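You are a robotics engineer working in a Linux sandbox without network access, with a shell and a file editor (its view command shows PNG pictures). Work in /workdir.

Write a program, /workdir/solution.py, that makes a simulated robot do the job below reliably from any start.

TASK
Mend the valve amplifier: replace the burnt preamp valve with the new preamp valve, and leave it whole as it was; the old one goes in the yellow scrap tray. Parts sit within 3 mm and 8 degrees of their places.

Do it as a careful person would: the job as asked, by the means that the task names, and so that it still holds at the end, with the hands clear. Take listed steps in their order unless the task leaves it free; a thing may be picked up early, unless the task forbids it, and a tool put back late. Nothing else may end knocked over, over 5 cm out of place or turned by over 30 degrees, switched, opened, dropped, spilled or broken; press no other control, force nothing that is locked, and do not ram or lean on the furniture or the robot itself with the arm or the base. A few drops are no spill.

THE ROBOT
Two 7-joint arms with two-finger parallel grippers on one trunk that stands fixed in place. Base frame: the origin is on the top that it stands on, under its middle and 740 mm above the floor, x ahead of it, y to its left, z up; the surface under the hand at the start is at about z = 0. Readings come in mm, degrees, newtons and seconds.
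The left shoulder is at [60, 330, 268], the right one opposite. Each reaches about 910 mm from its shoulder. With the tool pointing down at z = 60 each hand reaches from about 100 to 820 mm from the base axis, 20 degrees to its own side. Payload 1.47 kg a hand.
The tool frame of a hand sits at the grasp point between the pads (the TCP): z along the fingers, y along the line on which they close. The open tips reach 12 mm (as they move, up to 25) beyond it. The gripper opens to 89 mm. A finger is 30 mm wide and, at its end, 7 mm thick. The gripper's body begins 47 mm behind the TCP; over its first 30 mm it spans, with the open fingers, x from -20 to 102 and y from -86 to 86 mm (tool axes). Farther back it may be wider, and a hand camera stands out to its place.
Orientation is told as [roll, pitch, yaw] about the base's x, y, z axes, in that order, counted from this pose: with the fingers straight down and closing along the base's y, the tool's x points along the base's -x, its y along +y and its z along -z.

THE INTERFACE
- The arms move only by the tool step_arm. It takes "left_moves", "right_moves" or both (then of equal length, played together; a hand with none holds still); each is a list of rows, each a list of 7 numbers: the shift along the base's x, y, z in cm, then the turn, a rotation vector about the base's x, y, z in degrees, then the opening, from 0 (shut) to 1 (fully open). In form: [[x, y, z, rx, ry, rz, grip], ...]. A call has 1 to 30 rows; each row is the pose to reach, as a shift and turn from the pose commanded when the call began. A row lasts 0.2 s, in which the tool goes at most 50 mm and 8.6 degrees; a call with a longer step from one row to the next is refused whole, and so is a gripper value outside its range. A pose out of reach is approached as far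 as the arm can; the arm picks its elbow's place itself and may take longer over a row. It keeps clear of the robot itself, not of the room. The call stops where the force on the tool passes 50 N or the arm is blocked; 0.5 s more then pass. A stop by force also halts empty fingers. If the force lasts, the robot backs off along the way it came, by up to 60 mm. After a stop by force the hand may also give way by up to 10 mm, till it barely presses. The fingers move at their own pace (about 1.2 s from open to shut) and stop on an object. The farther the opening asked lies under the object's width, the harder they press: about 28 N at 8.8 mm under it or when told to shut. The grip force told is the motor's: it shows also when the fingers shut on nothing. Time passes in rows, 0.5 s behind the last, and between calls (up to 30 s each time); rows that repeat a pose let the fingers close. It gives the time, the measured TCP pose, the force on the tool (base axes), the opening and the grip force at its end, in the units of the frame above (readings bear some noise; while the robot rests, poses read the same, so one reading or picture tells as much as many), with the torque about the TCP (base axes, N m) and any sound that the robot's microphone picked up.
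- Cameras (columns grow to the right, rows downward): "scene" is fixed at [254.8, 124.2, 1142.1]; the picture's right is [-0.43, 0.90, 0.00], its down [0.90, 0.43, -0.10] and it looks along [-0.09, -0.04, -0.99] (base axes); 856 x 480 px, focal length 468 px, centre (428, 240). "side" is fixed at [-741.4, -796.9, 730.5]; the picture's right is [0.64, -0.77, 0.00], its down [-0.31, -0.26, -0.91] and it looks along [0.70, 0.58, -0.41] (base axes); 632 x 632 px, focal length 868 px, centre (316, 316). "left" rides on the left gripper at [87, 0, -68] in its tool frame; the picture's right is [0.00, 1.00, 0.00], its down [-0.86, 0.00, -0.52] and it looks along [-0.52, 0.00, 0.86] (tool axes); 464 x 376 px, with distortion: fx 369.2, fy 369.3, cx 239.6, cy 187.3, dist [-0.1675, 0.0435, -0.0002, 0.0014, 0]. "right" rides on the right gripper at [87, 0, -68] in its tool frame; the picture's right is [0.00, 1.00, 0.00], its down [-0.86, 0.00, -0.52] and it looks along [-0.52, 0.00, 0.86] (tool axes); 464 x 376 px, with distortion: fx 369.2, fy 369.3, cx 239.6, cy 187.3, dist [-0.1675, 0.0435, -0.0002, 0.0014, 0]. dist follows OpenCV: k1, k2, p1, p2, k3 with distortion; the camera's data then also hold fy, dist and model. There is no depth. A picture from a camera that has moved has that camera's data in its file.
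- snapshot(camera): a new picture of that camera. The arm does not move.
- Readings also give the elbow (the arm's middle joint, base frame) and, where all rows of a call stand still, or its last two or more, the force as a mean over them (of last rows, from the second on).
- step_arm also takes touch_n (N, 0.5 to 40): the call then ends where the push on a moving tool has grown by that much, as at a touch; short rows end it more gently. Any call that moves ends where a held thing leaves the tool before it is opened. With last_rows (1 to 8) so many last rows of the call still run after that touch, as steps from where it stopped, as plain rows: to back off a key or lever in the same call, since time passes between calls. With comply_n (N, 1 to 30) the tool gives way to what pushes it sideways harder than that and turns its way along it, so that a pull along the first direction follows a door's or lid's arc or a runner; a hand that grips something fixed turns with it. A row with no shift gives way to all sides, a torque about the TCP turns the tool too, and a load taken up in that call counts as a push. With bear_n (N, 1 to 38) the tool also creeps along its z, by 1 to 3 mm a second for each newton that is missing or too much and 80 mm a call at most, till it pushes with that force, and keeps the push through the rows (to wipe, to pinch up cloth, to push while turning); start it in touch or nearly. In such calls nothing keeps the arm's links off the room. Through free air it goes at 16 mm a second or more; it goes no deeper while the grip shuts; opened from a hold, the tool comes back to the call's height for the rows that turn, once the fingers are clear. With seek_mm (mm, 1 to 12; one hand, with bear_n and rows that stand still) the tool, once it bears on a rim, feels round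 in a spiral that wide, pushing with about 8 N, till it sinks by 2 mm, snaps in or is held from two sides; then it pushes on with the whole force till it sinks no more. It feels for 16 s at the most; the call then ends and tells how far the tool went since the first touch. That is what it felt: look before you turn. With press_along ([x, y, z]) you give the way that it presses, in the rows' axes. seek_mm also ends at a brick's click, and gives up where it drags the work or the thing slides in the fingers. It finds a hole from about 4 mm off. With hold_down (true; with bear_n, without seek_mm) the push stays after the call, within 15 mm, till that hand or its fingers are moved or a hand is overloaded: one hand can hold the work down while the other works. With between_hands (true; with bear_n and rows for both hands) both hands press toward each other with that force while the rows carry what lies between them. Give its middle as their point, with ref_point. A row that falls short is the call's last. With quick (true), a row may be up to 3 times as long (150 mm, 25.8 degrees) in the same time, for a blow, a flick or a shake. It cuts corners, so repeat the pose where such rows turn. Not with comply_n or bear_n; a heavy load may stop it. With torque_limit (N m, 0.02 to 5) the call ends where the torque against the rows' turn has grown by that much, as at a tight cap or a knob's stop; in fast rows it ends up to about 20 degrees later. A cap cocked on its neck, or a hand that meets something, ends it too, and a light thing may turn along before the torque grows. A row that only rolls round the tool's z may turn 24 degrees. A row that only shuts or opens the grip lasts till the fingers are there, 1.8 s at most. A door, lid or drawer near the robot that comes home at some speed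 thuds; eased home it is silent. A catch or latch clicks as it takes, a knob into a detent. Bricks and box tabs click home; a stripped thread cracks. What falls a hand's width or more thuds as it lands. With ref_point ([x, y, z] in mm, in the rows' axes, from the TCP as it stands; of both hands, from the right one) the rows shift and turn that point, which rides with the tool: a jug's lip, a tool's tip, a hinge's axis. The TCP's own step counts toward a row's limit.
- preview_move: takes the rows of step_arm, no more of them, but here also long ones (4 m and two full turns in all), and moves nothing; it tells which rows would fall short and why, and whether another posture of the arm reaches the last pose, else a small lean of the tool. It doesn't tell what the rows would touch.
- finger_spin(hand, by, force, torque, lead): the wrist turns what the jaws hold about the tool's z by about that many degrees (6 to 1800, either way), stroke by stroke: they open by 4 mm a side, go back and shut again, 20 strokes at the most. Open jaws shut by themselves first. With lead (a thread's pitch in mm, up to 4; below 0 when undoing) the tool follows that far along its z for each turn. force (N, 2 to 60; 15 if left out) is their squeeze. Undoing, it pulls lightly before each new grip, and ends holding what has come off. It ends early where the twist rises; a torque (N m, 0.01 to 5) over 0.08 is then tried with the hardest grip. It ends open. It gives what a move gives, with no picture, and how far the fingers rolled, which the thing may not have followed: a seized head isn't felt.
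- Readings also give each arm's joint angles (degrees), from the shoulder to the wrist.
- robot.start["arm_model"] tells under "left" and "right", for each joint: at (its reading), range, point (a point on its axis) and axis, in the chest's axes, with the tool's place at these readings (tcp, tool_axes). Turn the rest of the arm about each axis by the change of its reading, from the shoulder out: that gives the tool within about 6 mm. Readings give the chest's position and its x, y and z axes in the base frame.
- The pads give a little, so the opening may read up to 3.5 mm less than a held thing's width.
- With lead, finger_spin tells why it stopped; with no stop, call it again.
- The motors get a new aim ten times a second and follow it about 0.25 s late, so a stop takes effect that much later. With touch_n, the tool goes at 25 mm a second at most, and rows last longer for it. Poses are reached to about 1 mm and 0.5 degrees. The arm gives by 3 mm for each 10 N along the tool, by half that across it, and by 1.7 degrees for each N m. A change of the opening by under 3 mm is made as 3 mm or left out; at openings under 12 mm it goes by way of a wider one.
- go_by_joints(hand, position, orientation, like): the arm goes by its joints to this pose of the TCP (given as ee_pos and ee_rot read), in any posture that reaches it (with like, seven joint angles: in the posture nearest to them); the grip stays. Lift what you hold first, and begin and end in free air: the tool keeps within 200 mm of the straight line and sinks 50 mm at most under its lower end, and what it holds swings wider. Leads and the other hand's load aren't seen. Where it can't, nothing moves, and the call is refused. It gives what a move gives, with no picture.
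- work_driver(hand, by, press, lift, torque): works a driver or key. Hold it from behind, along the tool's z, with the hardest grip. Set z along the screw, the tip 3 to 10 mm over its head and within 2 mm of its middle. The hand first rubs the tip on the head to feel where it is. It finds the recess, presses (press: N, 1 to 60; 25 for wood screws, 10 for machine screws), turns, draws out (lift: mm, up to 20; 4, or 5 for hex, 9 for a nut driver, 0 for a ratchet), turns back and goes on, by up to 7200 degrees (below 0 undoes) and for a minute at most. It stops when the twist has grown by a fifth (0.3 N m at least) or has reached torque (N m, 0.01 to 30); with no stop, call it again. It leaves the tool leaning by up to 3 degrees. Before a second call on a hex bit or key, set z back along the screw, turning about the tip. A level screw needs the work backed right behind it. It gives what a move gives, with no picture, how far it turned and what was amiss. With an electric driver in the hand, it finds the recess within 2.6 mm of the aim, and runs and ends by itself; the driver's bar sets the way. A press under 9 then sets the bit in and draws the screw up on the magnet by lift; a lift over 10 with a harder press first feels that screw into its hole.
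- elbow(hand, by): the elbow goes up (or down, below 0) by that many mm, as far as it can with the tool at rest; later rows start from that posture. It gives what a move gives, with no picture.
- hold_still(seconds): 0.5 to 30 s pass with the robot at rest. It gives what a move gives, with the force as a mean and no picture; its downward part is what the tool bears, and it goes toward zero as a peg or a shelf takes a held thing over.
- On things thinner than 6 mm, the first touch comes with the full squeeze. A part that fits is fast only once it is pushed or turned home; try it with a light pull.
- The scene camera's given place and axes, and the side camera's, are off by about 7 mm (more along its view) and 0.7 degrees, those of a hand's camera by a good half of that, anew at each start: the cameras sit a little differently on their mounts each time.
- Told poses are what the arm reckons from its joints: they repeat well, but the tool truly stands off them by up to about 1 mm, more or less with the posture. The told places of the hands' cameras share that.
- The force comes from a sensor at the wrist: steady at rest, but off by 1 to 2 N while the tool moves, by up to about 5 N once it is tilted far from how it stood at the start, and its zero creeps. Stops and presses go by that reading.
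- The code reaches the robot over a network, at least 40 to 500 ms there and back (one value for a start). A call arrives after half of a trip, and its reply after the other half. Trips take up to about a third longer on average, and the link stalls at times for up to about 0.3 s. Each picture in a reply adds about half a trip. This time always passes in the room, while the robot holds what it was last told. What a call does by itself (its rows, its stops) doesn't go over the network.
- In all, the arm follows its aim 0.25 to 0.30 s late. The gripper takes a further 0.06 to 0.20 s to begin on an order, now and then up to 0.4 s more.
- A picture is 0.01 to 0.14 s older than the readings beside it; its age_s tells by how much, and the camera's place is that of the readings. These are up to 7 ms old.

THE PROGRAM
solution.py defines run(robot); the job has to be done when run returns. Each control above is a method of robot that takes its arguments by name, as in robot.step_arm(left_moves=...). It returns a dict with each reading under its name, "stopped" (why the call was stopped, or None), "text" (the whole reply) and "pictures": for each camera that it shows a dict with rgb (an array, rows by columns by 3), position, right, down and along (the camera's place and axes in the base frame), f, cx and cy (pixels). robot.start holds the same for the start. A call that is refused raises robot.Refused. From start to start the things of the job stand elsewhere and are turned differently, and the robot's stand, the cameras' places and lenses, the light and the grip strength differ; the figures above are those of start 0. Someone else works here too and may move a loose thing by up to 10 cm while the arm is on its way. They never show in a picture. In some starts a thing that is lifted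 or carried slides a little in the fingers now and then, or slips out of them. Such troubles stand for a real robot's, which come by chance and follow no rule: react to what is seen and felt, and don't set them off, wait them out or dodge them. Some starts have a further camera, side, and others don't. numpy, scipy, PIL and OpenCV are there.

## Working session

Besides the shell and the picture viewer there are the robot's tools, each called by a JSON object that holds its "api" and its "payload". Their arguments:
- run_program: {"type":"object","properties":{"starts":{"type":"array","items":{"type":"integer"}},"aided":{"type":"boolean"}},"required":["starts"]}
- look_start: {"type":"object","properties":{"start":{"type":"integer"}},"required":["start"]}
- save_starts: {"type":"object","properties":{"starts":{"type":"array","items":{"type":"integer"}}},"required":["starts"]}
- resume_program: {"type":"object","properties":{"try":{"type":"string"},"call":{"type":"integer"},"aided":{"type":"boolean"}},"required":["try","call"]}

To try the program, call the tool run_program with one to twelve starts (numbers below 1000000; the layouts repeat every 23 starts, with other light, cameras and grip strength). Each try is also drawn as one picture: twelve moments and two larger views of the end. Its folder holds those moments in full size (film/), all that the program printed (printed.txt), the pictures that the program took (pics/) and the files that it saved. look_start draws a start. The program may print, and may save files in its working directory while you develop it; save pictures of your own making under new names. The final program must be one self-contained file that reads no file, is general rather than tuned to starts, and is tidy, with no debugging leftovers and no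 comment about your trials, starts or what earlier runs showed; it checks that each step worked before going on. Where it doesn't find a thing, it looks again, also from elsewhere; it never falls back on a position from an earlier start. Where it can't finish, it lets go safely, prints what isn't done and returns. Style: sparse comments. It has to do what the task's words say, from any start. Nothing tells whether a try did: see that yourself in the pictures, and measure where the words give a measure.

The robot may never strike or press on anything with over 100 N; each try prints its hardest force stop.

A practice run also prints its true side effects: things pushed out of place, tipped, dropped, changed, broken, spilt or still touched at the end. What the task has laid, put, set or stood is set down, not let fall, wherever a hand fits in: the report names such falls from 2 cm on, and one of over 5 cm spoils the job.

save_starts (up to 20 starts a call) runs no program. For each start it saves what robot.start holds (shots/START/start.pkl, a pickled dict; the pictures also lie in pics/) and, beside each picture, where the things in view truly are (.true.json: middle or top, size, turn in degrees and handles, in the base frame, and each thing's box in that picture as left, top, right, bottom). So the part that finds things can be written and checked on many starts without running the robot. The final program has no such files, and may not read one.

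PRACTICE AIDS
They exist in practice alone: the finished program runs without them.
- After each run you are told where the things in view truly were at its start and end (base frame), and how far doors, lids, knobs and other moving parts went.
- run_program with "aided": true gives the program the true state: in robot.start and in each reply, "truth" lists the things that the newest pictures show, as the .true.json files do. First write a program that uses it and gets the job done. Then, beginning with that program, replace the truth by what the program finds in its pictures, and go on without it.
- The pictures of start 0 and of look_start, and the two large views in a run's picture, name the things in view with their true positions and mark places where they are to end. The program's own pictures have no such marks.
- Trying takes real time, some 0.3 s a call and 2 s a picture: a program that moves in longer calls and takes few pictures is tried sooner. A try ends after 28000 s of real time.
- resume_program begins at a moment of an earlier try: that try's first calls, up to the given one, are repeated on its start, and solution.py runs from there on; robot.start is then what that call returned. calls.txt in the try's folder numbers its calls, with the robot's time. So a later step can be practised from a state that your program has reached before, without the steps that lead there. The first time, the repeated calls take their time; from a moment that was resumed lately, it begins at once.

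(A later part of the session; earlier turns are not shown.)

```bash
cd /workdir/dev; cat p3_sparts.py p3_tfind.py
```

```text
class Part:
    """A thing of the job; its pose is that of the middle of its foot, with z toward its head."""
    FLOOR = 65
    # How far it may be off (mm along, degrees about x, y, z): where it rests, once gripped, after a carry, at home.
    RESTING, GRIPPED, CARRIED, SEATED = [3, 3, 0, 0, 0, 0], [2, .3, 0, 0, 0, 0], [1.5, .3, 3, 1, 4, 0], [.4, .4, 4, 0, 0, 0]

    def __init__(self, name, width, boxes):
        self.name, self.width, self.span, self.boxes = name, width, width, np.array(boxes, float)
        self.length = self.boxes[..., 2].max()
        self.pose, self.lost, self.marked, self.misses = Pose(), False, False, []

    def points(self, step, margin=0):
        return np.concatenate([box_points(low - margin, high + margin, step) for low, high in self.boxes])

    def middle(self):
        return self.pose([0, 0, self.length / 2])

    def upright(self):
        return self.pose.R[2, 2] > .985

    def refit(self, views, spread, pivot=None, reaches=NEAR):
        """The pose that fits the views, free by spread in the pivot's axes, and the share of the outline that shows."""
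        pivot = pivot or Pose(self.pose([0, 0, self.length]))
        pose = lambda x: pivot @ Pose(x[:3], spin(x[3:])) @ pivot.inverse() @ self.pose
        x, share = fit(views, lambda x, view: self.outline(pose(x), view), np.zeros(6), np.add(spread, .01), reaches)
        log('refit', self.name, len(views), x, share)
        return pose(x), share


class Amplifier(Part):
    """Its frame lies on the table under the middle socket, x toward the back, y toward the preamp socket."""
    HALF, BACK, SOCKET = (70.5, 139.5), 29.5, 56

    def __init__(self):
        super().__init__('amplifier', 141, [([-41, -139.5, 0], [100, 139.5, DECK])])

    def outline(self, pose, view):
        chassis = block_outline(pose.moved(self.BACK, 0), self.HALF, [0, 0, DECK, 0], DECK, view, 14)
        return [(side, REDDER) for side in chassis] + [(pose(circle([71.5, -7.7, 111.4], UP, 13.9)), LIGHTER)]

    def heights(self, room):
        at = self.pose.moved
        blocks = [(self.BACK, 0, self.HALF, DECK), (-48, 19, (9, 36), 45), (71.5, 80, (23, 36), 119), (72, -88, (21, 27), 112)]
        discs = [(71.5, -7.7, 14, 112), (0, 101, 4, 80), (0, -101, 4, 80), (0, self.SOCKET, 10, DECK + 8),
                 (0, 0, 3, 136), (0, 0, 10, 131), (0, -56, 3, 128), (0, -56, 10, 123)]
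        return ([room.block(at(x, y), half, z) for x, y, half, z in blocks]
                + [room.disc(at(x, y).p, radius, z) for x, y, radius, z in discs])


class Socket(Part):
    def __init__(self):
        super().__init__('socket', 23, [([-11, -11, 0], [11, 11, 8.3])])
        self.empty = False

    def outline(self, pose, view):
        mark = [(pose.moved(-19, 0)(side), LIGHTER) for side in rectangle((4.2, 1.7), .3, 5)]
        rims = [(pose(circle(UP * self.length, UP, radius)), side * LIGHTER) for radius, side in ((11.3, 1), (6.3, -1))]
        return mark + rims * self.empty


class Cage(Part):
    ROOF, GRIP, PUSH, FLOOR = 87, 116, 22, 15
    LYING = Pose([-55, 0, 33], spin([0, 90, 0]))
    RESTING, GRIPPED, CARRIED, SEATED = [3, 3, 0, 0, 0, 4], [2, .3, 0, 0, 0, 1], [1.5, .3, 3, 1, 4, 8], [.4, .4, 4, 0, 0, 2]

    def __init__(self):
        super().__init__('cage', 12, [([-33, -92, 0], [33, 92, self.ROOF]), ([-14, -111, 0], [14, 111, 4]),
                                      ([-6, -25, self.ROOF], [6, 25, 110])])

    def outline(self, pose, view):
        if pose.R[2, 2] > .7:
            handle, top = block_outline(pose, (6, 25), self.ROOF + .5, 109.3, view), rectangle((32.8, 92), self.ROOF, 16)
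        else:
            pose = (pose @ self.LYING.inverse()).moved(-11.5, 0)
            handle, top = block_outline(pose.moved(55, 0), (11, 25), 27, 39, view), rectangle((43.5, 92), 65.8, 16)
        return [(side, WARMER) for side in handle] + [(pose(side), None) for side in top]

    def grasps(self):
        """Lying on its side, it is taken by the ends of the handle to be stood up, or by a tab to be moved clear."""
        if self.upright():
            return [(90 - turn, self.width, self.pose([0, 0, self.GRIP]), self.pose.R @ tool(turn)) for turn in (90, -90)]
        flat = self.pose @ self.LYING.inverse()
        tabs = product(flat([[-53, -111, 56], [-53, 111, 56]]), (flat.R @ tool(-90), flat.R @ tool(90)))
        return [(0, 50, flat([62, 0, 37]), flat.R @ tool(0, 60))] + [(600 - 90 * T[1, 0] - p[1] / 4, 4, p, T) for p, T in tabs]


class Rod(Part):
    """A round part whose straight shank ends at the height top; base is the radius that it stands on."""

    def __init__(self, name, width, length, top, shank, base):
        super().__init__(name, width, [([-width / 2, -width / 2, 0], [width / 2, width / 2, length])])
        self.top, self.shank, self.base = top, shank, base
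        self.domed, self.looks = top < length, LOOKS[name]

    def points(self, step, margin=0):
        points = super().points(step, margin)
        points[:, :2] /= np.maximum(np.linalg.norm(points[:, :2], axis=1, keepdims=True) / (self.width / 2 + margin), 1)
        return points

    def grasps(self):
        """Cost, width, place and axes of each grip; it is cheap to hold a rod so that it can be stood up."""
        options, shank = [], self.pose(np.arange(10, self.length - 12)[:, None] * UP)
        corners = np.concatenate([box_points(low, high, 300) for low, high in hand_boxes(self.width + 14)])
        leans = 0, -12, -24, -36, -46, -60, -75, -90, 15, 30, 45, 58, 68, 90
        for lean, yaw in product(leans, range(0, 360, 15 if self.upright() else 6)):
            T = self.pose.R @ tool(yaw, lean)
            tilt = np.degrees(np.arccos(np.clip(-T[2, 2], -1, 1)))
            if tilt > 50 or abs(T[2, 1]) > .45:
                continue
            cost = np.hypot(lean, tilt) + 40 * abs(T[2, 1]) + self.marked * min(abs(yaw - 180) / 10, 6)
            for down, back, aside in product((20, 31), (14, 17, 20, 21.5, 23, 26, 29), (0,) if lean else (0, 9, -9)):
                p = self.pose([0, 0, self.length - down]) - T @ [aside, 0, back]
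                x, _, z = ((shank - p) @ T).T
                covered = ((abs(x) < 14) & (z < 21.8) & (z > -10)).sum()
                stands = (self.pose.inverse() @ Pose(p, T))(corners)[:, 2].min() > 4
                if covered >= 12:
                    flaws = 100 * (not stands) + 8 * abs(aside) + down / 3 + back / 2 + max(15 - covered, 0)
                    options.append((cost + flaws, self.width, p, T))
        return options + (self.rescues() if abs(self.pose.R[2, 2]) < .2 else [])

    def rescues(self):
        """Grips that only lift a lying rod out of a tight place: by both ends, or close to one of them."""
        axis, options = self.pose.R[:, 2], []
        for turn, lean in product((90, -90), range(-45, 46, 15)):
            T = tool(bearing(axis) + turn, lean)
            options += [(240 + abs(lean) + back + 5 * abs(aside), self.length, self.middle() - T @ [aside, 0, back], T)
                        for back, aside in product((15, 17, 19), (0, 5, -5, 9, -9))]
        for turn, lean, roll in product((0, 180), range(-40, 41, 20), range(-26, 27, 13)):
            T = spin(axis * roll) @ tool(bearing(axis) + turn, lean)
            options += [(260 + abs(lean) + abs(roll) + back, self.width, self.pose([0, 0, z]) - T[:, 2] * back, T)
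                        for back, z in product((17, 20), (self.top - self.shank, self.top))]
        return options


class Shield(Rod):
    GRIP, PUSH = 51, 20

    def __init__(self):
        super().__init__('shield', 26, 57, 57, 57, 13)

    def outline(self, pose, view):
        if pose.R[2, 2] < 0:
            return [(circle(pose.p, UP, 11.15), -LIGHTER)]
        return [(pose(circle(UP * self.length, UP, radius)), colour) for radius, colour in ((13.1, None), (5.5, -LIGHTER))]

    def grasps(self):
        """On its head, it is gripped aslant to be laid down."""
        if self.pose.R[2, 2] > -.9:
            return super().grasps()
        return [(0, self.width, self.pose([0, 0, 20]) - 21.5 * T[:, 2], T) for T in (tool(yaw, -46) for yaw in range(0, 360, 15))]

    def find_mouth(self, view):
        """Turns the pose over if the view shows the shield standing on its head."""
        other = Shield()
        other.pose = self.pose @ Pose(UP * self.length, spin([180, 0, 0]))
        pose, share = other.refit([view], self.RESTING, reaches=FAR)
        if share > .65:
            self.pose = pose
        return share > .65


class Valve(Rod):
    """Once it is marked, its x axis points to the red stripe."""
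    GRIP, PUSH, SKIN = 48, 16, 10.7
    GRIPPED, CARRIED, SEATED = [2, 0, 0, 0, 0, 6], [0, 0, 3, 0, 0, 6], [0, 0, 4, 0, 0, 6]

    def __init__(self, name):
        super().__init__(name, 21, 54, 39.5, 32, 6)

    def outline(self, pose, view):
        stripe = pose @ Pose([self.SKIN, 0, 16], spin([0, 90, 0]))
        return [(stripe(side), REDDER) for side in rectangle((8.5, 1.25), 0, 6)]

    def find_stripe(self, views, room):
        """Turns the pose toward the narrow red ridge on the glass, if the views show one."""
        normals = circle(0, UP, 1, 180) @ frame(UP)
        skin = self.pose(self.SKIN * normals[:, None] + np.linspace(11, 21, 6)[:, None] * UP)
        ridges = []
        for view in views:
            uv = view.pixel(skin)
            red = sample(np.float32(view.hue[..., 0]), uv)
            ridge = np.median(red - np.maximum(np.roll(red, 8, 0), np.roll(red, -8, 0)), 1)
            facing = normals @ self.pose.R.T @ unit(view.eye - self.middle())
            seen = (sample(view.clear, uv).min(1) > .5) & room.in_sight(view.eye, skin[:, 2])
            ridges.append(ndimage.gaussian_filter1d(ridge, 1.5, mode='wrap') * seen * np.clip(5 * facing, 0, 1))
        turn = np.max(ridges, 0).argmax()
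        log('stripe', np.max(ridges, 1), 2 * turn)
        self.marked = np.max(ridges) > .15
        if self.marked:
            self.pose = self.pose.moved(0, 0, 0, 2 * turn)
        return self.marked


class Finder:
    """Scores guesses at a rod's pose by how its shape shows in some views.

    A guess is a row: x and y of the top of the shank, the level that the rod rests on, its bearing and its tilt."""

    def __init__(self, rod, views, room, near):
        self.rod, self.views, self.room, self.near = rod, views, room.without(rod), near
        self.props = self.room.widened(4)
        self.cues, self.bustle = [], []
        for view in views:
            scale = view.K[0, 0] / np.linalg.norm(view.eye - near)
            light = cv2.GaussianBlur(view.light, (0, 0), np.sqrt(max((.7 * scale) ** 2 - .5, .1)))
            slope = np.hypot(*np.gradient(light)) * scale
            self.cues.append(np.float32(np.dstack([light, slope / (slope + .045), view.hue])))
            plain = np.maximum(1 - np.linalg.norm(view.hue, axis=-1) / .4, 0)
            self.bustle.append(cv2.GaussianBlur(np.float32(self.cues[-1][..., 1] * plain), (0, 0), 7 * scale))

    def poses(self, guesses):
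        rod = self.rod
        x, y, level, yaw, tilt = guesses.T
        cos, sin, yaw = np.cos(np.radians(tilt)), np.sin(np.radians(tilt)), np.radians(yaw)
        rise = np.max([rod.top * cos + rod.base * sin, rod.shank * cos + rod.width / 2 * sin], 0)
        return np.c_[x, y, level + rise], np.c_[sin * np.cos(yaw), sin * np.sin(yaw), cos]

    def pose(self, guess):
        (head,), (axis,) = self.poses(guess[None])
        return Pose(head, frame(axis)).moved(0, 0, -self.rod.top)

    def guess(self, pose):
        head, axis = pose([0, 0, self.rod.top]), pose.R[:, 2]
        guess = np.array([[*head[:2], 0, bearing(axis), np.degrees(np.arccos(np.clip(axis[2], -1, 1)))]])
        guess[0, 4] = 0 if guess[0, 4] < 10 else 90 if guess[0, 4] > 82 else guess[0, 4]
        guess[0, 2] = head[2] - self.poses(guess)[0][0, 2]
        return guess

    def traits(self, view, cues, heads, axes):
        radius, shank, dome = self.rod.width / 2, self.rod.shank, self.rod.domed
        rays = unit(view.eye - heads)
        facing = (axes * rays).sum(1, keepdims=True)
        across = unit(np.cross(axes, rays) + 1e-6)
        head, foot, right, ahead = (view.pixel(heads + offset) @ [[1], [1j]] for offset in
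                                    (0, -shank * axes, radius * across, radius * np.cross(rays, across)))
        shrink = 1 / (1 + facing * shank / np.linalg.norm(view.eye - heads, axis=1, keepdims=True)) - 1

        def probe(down, x, y, image=cues):
            """The cues at a share of the way down the shank, and x, y radii to its side and toward its head."""
            z = head + (foot - head) * down + (1 + shrink * down) * ((right - head) * x + (ahead - head) * y)
            return sample(image, np.stack([z.real, z.imag], -1))

        def rims(gap):
            x, y = np.cos(np.linspace(.45, 2.7, 5)), np.sin(np.linspace(.45, 2.7, 5))
            return dict(side=probe(np.repeat([.1, .37, .63, .9], 2), np.tile([1, -1], 4) * (1 + gap), 0),
                        head=probe(0, x * (1 + gap), y * (np.maximum(abs(facing), dome) + gap)),
                        foot=probe(1, x * (1 + gap), -y * (abs(facing) + gap)), neck=probe(0, x * .85, -y * (facing + gap)))

        def front(down, x, depth=1., shift=0.):
            return probe(down, x, shift - facing * np.sqrt(depth ** 2 - x ** 2))

        def end(down, size):
            return probe(down, size * around[0], size * around[1] * abs(facing))[..., 0]

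        def comb(down):
            """How much more the light changes across the axis than along it."""
            light = probe(np.repeat([down - .05, down + .05], 9), np.tile(np.linspace(-.6, .6, 9), 2), 0)[..., 0].reshape(-1, 2, 9)
            return np.tanh((abs(np.diff(light, axis=2)).mean(1) - abs(np.diff(light, axis=1))[:, 0, 1:]) / .1)

        inner, outer, three = rims(-.26), rims(.28), np.array([-.45, 0, .45])
        around = np.cos(np.arange(6) * np.pi / 3), np.sin(np.arange(6) * np.pi / 3)
        cap = probe(0, .38 * around[0], .38 * around[1] + .25 * dome * (1 - abs(facing)))
        body = front(np.repeat([.25, .5, .7], 3), np.tile(three, 3))
        outside = np.concatenate([outer['side'], outer['head'], outer['foot']], 1)
        ground = np.median(outside[..., 0], 1)[:, None]
        found = dict(busy_cap=np.c_[cap[..., 1], inner['head'][..., 1]], busy_body=body[..., 1], busy_ground=outside[..., 1],
                     tint=np.minimum(np.linalg.norm(np.concatenate([cap, body], 1)[..., 2:], axis=-1) / .4, 1),
                     cap=np.tanh((cap[..., 0] - ground) / .4), band=np.tanh((body[:, :3, 0] - ground) / .4),
                     core=np.tanh((body[:, 3:, 0] - ground) / .4))
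        for name in inner:
            change = outer[name] - inner[name]
            found['dark_' + name] = np.tanh(change[..., 0] / .25)
            found['sharp_' + name] = np.tanh(abs(change[..., 0]) / .25 + abs(change[..., 2:]).sum(-1) / .25)
        sideways = np.clip(2.5 - 3 * abs(facing), 0, 1)
        if dome:
            rings = [front(np.repeat([.11, .84], 3), np.tile(three, 2), .86, shift)[..., 0] for shift in (0, -.2, .2)]
            pip = probe(-.37, np.array([0, -.55, .55]), 0)
            red = probe(np.repeat([.6, .8], 11), np.tile(np.linspace(-1.25, 1.25, 11), 2), 0)[..., 2].reshape(-1, 2, 11).mean(1)
            found.update(rings=np.tanh((rings[0] - (rings[1] + rings[2]) / 2) / .08),
                         pip=np.tanh((pip[:, 1:, 0].min(1, keepdims=True) - pip[:, :1, 0]) / .15) * sideways,
                         pins=comb(1.13) * sideways, comb_cap=comb(-.14) * sideways, busy_pins=probe(1.13, three, 0)[..., 1] * sideways,
                         busy_pip=(pip[:, :1, 1] - pip[:, 1:, 1]) * sideways, busy_beyond=probe(1.37, three, 0)[..., 1] * sideways,
                         dark_plate=np.tanh((front(.02, three)[..., 0] - front(-.1, three)[..., 0]) / .3) * sideways,
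                         bright_pins=np.tanh((probe(1.13, three, 0)[..., 0] - probe(.94, three, 0)[..., 0]) / .3) * sideways,
                         stripe=np.tanh((red[:, 1:-1] - np.maximum(red[:, 2:], red[:, :-2])).max(1, keepdims=True) / .15))
        else:
            face, mouth = np.clip(3 * facing - .3, 0, 1), np.clip(-3 * facing - .3, 0, 1)
            inside, beyond = (front(np.repeat([gap, 1 - gap], 3), np.tile(three, 2))[..., 0] for gap in (.06, -.06))
            found.update(hole=np.tanh((end(0, .72) - end(0, .15) - .2) / .4) * face,
                         face_lip=np.tanh(abs(end(0, .93) - end(0, .65)) / .3) * face,
                         mouth=np.tanh(ground - end(1, .65)) * mouth,
                         lip=np.tanh((end(1, .93) - end(1, .65)) / .3) * mouth,
                         mouth_spot=np.tanh((end(1, .72) - end(1, .15) - .2) / .4) * mouth,
                         face_seen=face, mouth_seen=mouth,
                         ends=np.tanh((inside - beyond) / .3) * sideways, comb=np.c_[comb(.2), comb(.8)] * sideways,
                         streak=np.tanh((body[..., 0].reshape(-1, 3, 3).max(2) - inner['side'][..., 0].mean(1)[:, None]) / .5))
        seen = probe(np.array([0, 0, 0, 1]), np.array([-1, 0, 1, 0]), np.array([0, 1, 0, 0]), view.clear).min(1) > .5
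        return {name: values.mean(1) for name, values in found.items()}, seen & self.room.in_sight(view.eye, heads + 4 * UP)

    def mean_traits(self, guesses):
        found = [self.traits(view, cues, *self.poses(guesses)) for view, cues in zip(self.views, self.cues)]
        count = sum(seen for _, seen in found)
        return {name: sum(traits[name] * seen for traits, seen in found) / np.maximum(count, 1) for name in found[0][0]}, count

    def score(self, guesses):
        traits, count = self.mean_traits(guesses)
        heads, axes = self.poses(guesses)
        level, tilt = guesses[:, 2], guesses[:, 4]
        score = np.where(tilt == 0, *(sum(weight * traits.get(name, 1) for name, weight in looks.items()) for looks in self.rod.looks))
        sunk = self.room.depth(heads[:, None] - axes[:, None] * self.rod.shank * [[0], [.5], [1]]) + 2
        unpropped = (tilt < 32) | (self.props.at(heads) < level + 8)
        seen = count / len(self.views)
        return (np.minimum(score, score * np.sqrt(seen)) - 3 * (1 - seen) - 9 * (seen == 0)
                - np.clip(sunk / 6, 0, 5) - (tilt % 90 > 0) * (.3 + 4 * unpropped) - (level > 30))

    def seeds(self, radius):
        xy = self.room.xy[self.room.xy[..., 0] > Room.EDGE]
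        top, seeds = self.room.at(xy), []
        places = np.r_[np.c_[xy, 0 * top][top < 30], np.c_[xy, top][np.isin(top, Room.SHELVES)]]
        away = np.linalg.norm(places[:, :2] - self.near[:2], axis=1)
        places = places[away < radius + away.min()]
        for tilt, turns in ((0, 1), (45, 10), (72, 14), (90, 20)):
            guesses = np.c_[places, np.full((len(places), 2), [0, tilt])]
            heads = self.poses(guesses)[0]
            seen = [sample(view.clear, view.pixel(heads)) * self.room.in_sight(view.eye, heads + 4 * UP) for view in self.views]
            busy = sum(sample(image, view.pixel(heads)) * share for view, image, share in zip(self.views, self.bustle, seen))
            best = np.argsort(-busy / np.maximum(sum(seen), 1))[:900]
            seeds += [guesses[best] + [0, 0, 0, yaw, 0] for yaw in np.arange(turns) * 360 / turns]
        return np.concatenate(seeds)

    def refine(self, guesses, rounds=6, step=2.):
        """The best guesses after some rounds of trying out their neighbours, and their scores."""
        random = np.random.default_rng(0)
        for i in range(rounds):
            guesses = guesses[:max(120 >> i, 6)]
            nudges = random.normal(size=(len(guesses), 40, 5)) * [1, 1, 0, 4, 4] * step * .7 ** i
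            nudges[:, 0] = 0
            nudges[..., 4] *= guesses[:, 4:] % 90 > 0
            tried = guesses[:, None] + nudges
            scores = self.score(tried.reshape(-1, 5)).reshape(len(guesses), -1)
            order = np.argsort(-scores.max(1))
            guesses, scores = tried[order, scores.argmax(1)[order]], scores.max(1)[order]
        return guesses, scores

    def search(self, radius):
        seeds = self.seeds(radius)
        return self.refine(seeds[np.argsort(-self.score(seeds))])
```

```bash
cd /workdir/dev; cat p4_job.py
```

```text
class Worker:
    """The left arm with its camera: looking, travelling, picking up and setting down."""

    def __init__(self, robot):
        self.robot, self.room = robot, Room()
        self.arm, self.other = Arm(robot, 'left'), Arm(robot, 'right')
        picture, arm, room = robot.start['pictures']['left'], self.arm, self.room
        self.told = arm.rot.T @ (picture['position'] - arm.pos), arm.rot.T @ camera_axes(picture)
        self.mount, self.grey, self.floor = self.told, 0., 300
        self.held = self.in_hand = None
        columns = [room.disc(foot - [back, 0, 0], 63 - back / 3, 900)
                   for foot, back in product((arm.shoulder, self.other.shoulder), (0, 45))]
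        room.put('robot', *columns, room.disc(np.zeros(3), 46, 45), room.block(Pose([-9, 0, 0]), (81, 25), 100),
                 room.block(Pose([-100, 0, 0]), (90, 25), 900))

    def take(self):
        picture = self.robot.snapshot(camera='left')['pictures']['left']
        return picture, self.arm.pos, camera_axes(picture) @ self.told[1].T

    def view(self):
        return View(*self.take(), self.mount, self.arm.width, self.grey)

    def hull(self, opening, margin):
        """Points on the hand in tool axes; its body gets a wider margin than the fingers."""
        return np.concatenate([box_points(low - margin - 3 * (i > 5), high + margin + 3 * (i > 5), 9 if i < 6 else 18)
                               for i, (low, high) in enumerate(hand_boxes(opening))])

    def forearm_lift(self, p, T):
        points = self.arm.forearm(p, T)
        heights = self.room.at(points)
        return (heights * (heights < TALL) - points[:, 2]).max()

    def fits(self, p, T, hull, room, wrist_range=160):
        return (p[0] > room.EDGE and self.arm.may_reach(p, T, wrist_range)
                and room.depth(p + hull @ T.T) < 0 and self.forearm_lift(p, T) < 0)

    def routes(self, p, T):
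        """Rows to a pose that pass over the things on the table and round the robot's own columns."""
        arm, held = self.arm, self.held
        hull = self.hull(held.span if held else arm.grip, 10)
        if held:
            hull = np.r_[hull, self.in_hand(held.points(9, 10))]
        step = np.clip(np.linalg.norm(p - arm.p) / 24, .1, 8)
        poses = [(arm.p, arm.T)] + arm.path(arm.p, arm.T, p, T, step, 2.5, arm.twist_to(p, T))
        share = np.linspace(0, 1, len(poses))
        floor, sag = (held.FLOOR, 14) if held else (self.floor, 0)
        floor *= np.linalg.norm((p - arm.p)[:2]) > 50
        wide, tracks = self.room.widened(6), []
        for bow in ((0, 0), (45, 0), (90, 0), (140, 0), (0, 45), (0, 110), (0, -45), (60, 60), (60, -60), (-40, 0)):
            track = np.array([q for q, _ in poses]) + np.sin(np.pi * share)[:, None] * [*bow, 0]
            points = np.array([q + hull @ R.T for q, (_, R) in zip(track, poses)])
            heights = self.room.at(points)
            lift = np.maximum((np.maximum(heights * (heights < TALL) + sag, floor) - points[..., 2]).max(1), 0)
            lift = np.maximum(lift, [self.forearm_lift(q, R) for q, (_, R) in zip(track, poses)])
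            crowded = (heights > TALL).sum() / 3 + (wide.at(points) > TALL).sum() / 15
            tracks.append((crowded + np.hypot(*bow) / 4 + lift.max(), track, lift))
        for _, track, lift in sorted(tracks, key=itemgetter(0))[:3]:
            away = abs(np.arange(len(poses)) - np.arange(len(poses))[:, None])
            track[:, 2] = (track[:, 2] + lift - 8 * np.maximum(away - 2, 0)).max(1)
            fine = [(q, R) for q, (_, R) in zip(track, poses)]
            fine = arm.path(arm.p, arm.T, *fine[0], 8, 2.5) + fine + arm.path(*fine[-1], p, T, 8, 2.5)
            yield thin_out([(arm.p, arm.T)] + fine, 44) + [(p, T)] * 2

    def travel(self, p, T, then=None):
        """Goes to a pose if there is a way, and if the place then is in reach from there."""
        self.arm.raise_elbow()
        for rows in self.routes(np.array(p, float), T):
            if self.arm.reaches(rows + ([] if then is None else [(then, T)])):
                check(self.arm.follow(rows), 'the arm was stopped on its way')
                return True
        return False

    def aim(self, target, yaw, distance, pitch=0.):
        T = tool(yaw, pitch)
        return target - T @ (self.mount[0] + distance * self.mount[1][:, 2]), T

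    def look_round(self, target, distance, count=3):
        """Views of a point from sides as different as the room allows."""
        arm, room, hull, options = self.arm, self.room, self.hull(self.arm.grip, 10), []
        ring = circle(target, UP, 6, 4)
        ring[:, 2] = np.maximum(ring[:, 2], np.minimum(room.at(ring), target[2] + 35))
        for side in range(0, 360, 15):
            for farther, skew, slant in product((0, 45, 100), (0, 35, -35), (30, 21, 40)):
                eye, T = target + spin([0, 0, side]) @ spin([0, -slant, 0]) @ UP * (distance + farther), tool(side + skew)
                p = eye - T @ self.mount[0]
                if self.fits(p, T, hull, room, 150) and room.in_sight(eye, ring).all():
                    options.append((arm.wrist_angle(p, T) - skew, p, T))
                    break
        if not options:
            return []
        angles = np.array([option[0] for option in options])
        span = min(np.ptp(angles), 85 * (count - 1))
        now = arm.wrist_angle(arm.p, arm.T)
        middle = np.clip(now, angles.min() + span / 2, angles.max() - span / 2)
        views, used = [], []
        for wanted in middle + np.linspace(-.5, .5, count) * span * (1 if now < middle else -1):
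            for _ in range(min(8, len(options))):
                options.sort(key=lambda option: abs(option[0] - wanted) + sum(abs(option[0] - a) < 35 for a in used) * 150)
                angle, p, T = options.pop(0)
                if self.travel(p, T):
                    views.append(self.view())
                    used.append(angle)
                    break
        return views

    def places_round(self, point):
        """Where to look for a thing last known at a point: there, and then farther and farther afield."""
        places = [np.array([x, y, 25.]) for x, y in product((40, 250, 460), (-420, -210, 0, 210, 420, 630))]
        places = [place for place in places if np.linalg.norm(place - point) > 90 and self.room.at(place) < TALL]
        return [point] + sorted(places, key=lambda place: np.linalg.norm(place - point))[:7]

    def leads(self, rod):
        """Points that are worth a close look for a rod."""
        if not rod.lost:
            yield rod.middle(), []
        for place in self.places_round(rod.middle()):
            self.room.put(rod.name)
            log('TAG', rod.name, 'far')
            views, tried = self.look_round(place, 340), []
            if not views:
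                continue
            finder = Finder(rod, views, self.room, place)
            for guess, score in zip(*finder.search(190)):
                if score > -3 and len(tried) < 2 and all(np.linalg.norm(guess[:2] - other) > 40 for other in tried):
                    tried.append(guess[:2])
                    log('lead', guess, score)
                    rod.pose = finder.pose(guess)
                    self.room.stamp(rod)
                    yield rod.middle(), views

    def locate_rod(self, rod, count):
        best, rod.marked = (-3, rod.pose, None), False
        self.arm.move(grip=rod.width + 30)
        for doubts, (point, far) in enumerate(self.leads(rod)):
            log('TAG', rod.name, 'near')
            views = self.look_round(point, 210, count)
            if not views:
                continue
            guesses = Finder(rod, views + far, self.room, point).search(45)[0][:1]
            finder = Finder(rod, views, self.room, point)
            if guesses[0, 4] == 90:
                guesses = np.r_[guesses, finder.guess(finder.pose(guesses[0]).moved(0, 0, rod.length) @ Pose(R=DOWN))]
            guesses, scores = finder.refine(guesses.repeat(6, 0), 4, 1.)
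            log('found', guesses[0], scores[0])
            best = max(best, (scores[0], finder.pose(guesses[0]), views), key=itemgetter(0))
            if best[0] > max(-.8 - doubts, -2.5):
                break
        _, rod.pose, views = best
        rod.lost = not views
        self.room.put(rod.name)
        check(views, f'the {rod.name} is nowhere to be seen')
        self.room.stamp(rod)
        return views

    def grip_options(self, part):
        """Cost, width, opening, place, axes and height of approach of each grip that the room allows."""
        arm, room, grasps = self.arm, self.room.without(part), part.grasps()
        wide, now = room.widened(1), arm.wrist_angle(arm.p, arm.T)
        tiers = (18, 1.5, room, 0), (11, 1.5, room, 30), (8, 0, room, 120), (8, 0, room.without_margins(), 400)
        for span, (play, margin, room, surcharge) in product({grasp[1] for grasp in grasps}, tiers):
            hull = self.hull(span + play, margin)
            for cost, width, p, T in grasps:
                if width == span and self.fits(p, T, hull, room, 178):
                    points, wrist = p + hull @ T.T, arm.wrist_angle(p, T)
                    overlap = wide.at(points) - points[:, 2]
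                    cost += surcharge + abs(wrist - now) / 400 + 50 * (abs(wrist) > 165) + 30 * np.log1p(6 * (overlap > 0).sum())
                    cost += 200 * sum(np.linalg.norm(p - q) < 8 and (T * R).sum() > 2.9 for q, R in part.misses)
                    yield cost, span, span + play, p, T, max(HOVER, overlap[overlap < TALL / 2].max() + 8)

    def reach_for(self, part):
        """Brings the open hand over the best grip, and returns its place."""
        tried = []
        for _, part.span, opening, p, T, height in sorted(self.grip_options(part), key=itemgetter(0)):
            if len(tried) < 40 and (opening, id(T)) not in tried:
                tried.append((opening, id(T)))
                if opening != self.arm.grip:
                    self.arm.move(grip=opening)
                if self.travel(p + height * UP, T, then=p):
                    log('grasp', _, opening, p, rotvec(T @ DOWN), height)
                    return p
        part.lost = True
        raise Trouble(f'the {part.name} is out of reach')

    def take_hold(self, part, p, T):
        arm = self.arm
        part.misses.append((p, T))
        arm.move(np.r_[p[:2], arm.p[2]], T, rest=1)
        arm.move(p, step=5, rest=1, touch_n=4)
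        check(np.linalg.norm(arm.pos - p) < 4, f'the fingers met something over the {part.name}')
        arm.move(grip=0)
        check(abs(arm.width - part.span) < 3, f'the fingers missed the {part.name}')
        part.misses.clear()

    def carry(self, part, height):
        arm = self.arm
        self.held, self.in_hand = part, Pose(arm.pos, arm.T).inverse() @ part.pose
        self.room.put(part.name)
        check(arm.follow([(arm.p + UP * z, arm.T) for z in np.r_[2:16:2, 20:height:8, height]]),
              f'the {part.name} did not come up')

    def follow_held(self):
        self.held.pose = Pose(self.arm.pos, self.arm.T) @ self.in_hand

    def gauge(self, view):
        """Measures again how the held part sits in the fingers."""
        part, hand = self.held, Pose(self.arm.pos, self.arm.T)
        self.follow_held()
        pivot = Pose(part.pose([0, 0, part.length]), hand.R)
        unmoved = part.refit([view], np.divide(part.CARRIED, 6), pivot, (3, 2))[1]
        pose, share = max((part.refit([view], part.CARRIED, pivot, reaches) for reaches in (NEAR, FAR)), key=itemgetter(1))
        check(share > .35, f'the {part.name} is askew in the fingers')
        slid = pose.gap(part.pose) > 3.5 or np.linalg.norm(rotvec(pose.R @ part.pose.R.T)) > 2
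        if isinstance(part, Valve) or (slid and share > unmoved + .1):
            self.in_hand = hand.inverse() @ pose

    def pose_for(self, pose):
        """The tool pose that brings the held part to a pose."""
        hand = pose @ self.in_hand.inverse()
        return hand.p, hand.R

    def let_go(self):
        arm, part = self.arm, self.held
        self.follow_held()
        arm.move(grip=part.span + 14)
        self.held, part.lost = None, part.span != part.width
        self.room.stamp(part)
        above = part.pose(part.points(99))[:, 2].max() - arm.p[2] + 36
        arm.move(arm.p + UP * max(above, HOVER), step=12, rest=1)

    def lower(self, p, force, play=8):
        """Goes down until the held part touches; tells how far that was above the expected height."""
        arm = self.arm
        arm.move(p - UP * play, step=3, touch_n=force)
        check(arm.width > self.held.span - 3, f'the {self.held.name} slipped out')
        return arm.pos[2] - p[2] if 'changed by as much' in arm.text else -np.inf

    def free_spots(self, half, near):
        """Places on the bare table for a rectangle in line with a pose, the nearest to it first."""
        room = self.room
        taken = ~room.bare | (room.top > 0)
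        n = int(np.hypot(*half) / room.CELL) + 1
        offsets = room.CELL * np.moveaxis(np.mgrid[-n:n + 1, -n:n + 1], 0, -1)
        inside = np.float32((abs(offsets @ near.R[:2, :2]) <= half).all(-1))
        blocked = cv2.filter2D(np.float32(taken), -1, inside)
        elbow_room = ndimage.distance_transform_edt(room.top < 40) * room.CELL
        reach = np.linalg.norm(room.xy - self.arm.shoulder[:2], axis=-1)
        cost = np.linalg.norm(room.xy - near.p[:2], axis=-1) + 4 * np.maximum(95 - elbow_room, 0) + 5 * blocked
        cost += 2 * np.maximum(280 - reach, 0) + 1e3 * ((reach < 215) | (reach > 700) | (room.xy[..., 0] < 100))
        for _ in range(10):
            spot = room.xy.reshape(-1, 2)[cost.argmin()]
            yield Pose(np.r_[spot, 0], near.R)
            cost[np.linalg.norm(room.xy - spot, axis=-1) < 50] = 1e6

    def ways_down(self, hull, stand):
        """Tool poses that put the held part on the origin, turned every way: one list for standing, one for lying."""
        part = self.held
        if not isinstance(part, Rod):
            return [[(part.LYING if part.span < part.width else Pose()) @ self.in_hand.inverse()]]
        x, _, z = self.in_hand.R[:, 2]
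        lean, ways = np.degrees(np.arctan2(x, -z)), []
        pitches = [lean, lean - 90 * np.sign(lean)] if part.span == part.width else [0]
        for pitch in pitches if stand else sorted(pitches, key=abs):
            R = tool(0, pitch) @ self.in_hand.R
            lying = R[2, 2] < .7
            hand = Pose(UP * lying * part.width / 2 - R[:, 2] * [1, 1, 0] * part.length / 2, R) @ self.in_hand.inverse()
            hand.p[2] += lying * np.clip(.5 - hand(hull)[:, 2].min(), 0, 14)
            ways.append([Pose().moved(0, 0, 0, yaw) @ hand for yaw in range(0, 360, 15) if abs(pitch) < 72])
        return ways

    def set_down(self, spots, stand=True):
        arm, part, wide = self.arm, self.held, self.room.widened(8)
        hull, now = self.hull(part.span + 14, 1), arm.wrist_angle(arm.p, arm.T)
        for hands, spot in product(self.ways_down(hull, stand), spots):
            options = []
            for p, T in (((spot @ hand).p, (spot @ hand).R) for hand in hands):
                wrist, steep = arm.wrist_angle(p, T), T[2, 2] > -.85
                # A steeply tilted hand has to point across the arm, or the elbow swings out.
                if self.fits(p, T, hull, self.room) and not (steep and (abs(wrist) < 80 or wide.depth(arm.forearm(p, T)) > 0)):
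                    cost = abs(abs(wrist) - 115) if steep else abs(wrist - now) + abs(wrist) / 2
                    # A rod is easiest to stand up when it lies with its head toward the arm.
                    outward = T @ self.in_hand.R[:, 2] @ unit((p - arm.shoulder) * [1, 1, 0])
                    options.append((cost + 400 * stand * outward, steep, p, T))
            for _, steep, p, T in sorted(options, key=itemgetter(0))[:5]:
                if steep and not (self.travel(p + UP * 230, tool(swing_twist(T)[1])) and self.travel(p + UP * 200, T, then=p)):
                    continue
                if self.travel(p + UP * 26, T, then=p):
                    slid = self.lower(p, 2)
                    if -10 < slid < 26:
                        self.in_hand = Pose(-UP @ T * max(slid - 2, 0)) @ self.in_hand
                        return self.let_go()
                    arm.move(p + UP * HOVER)
                    break
        raise Trouble(f'there is no place for the {part.name}')
```

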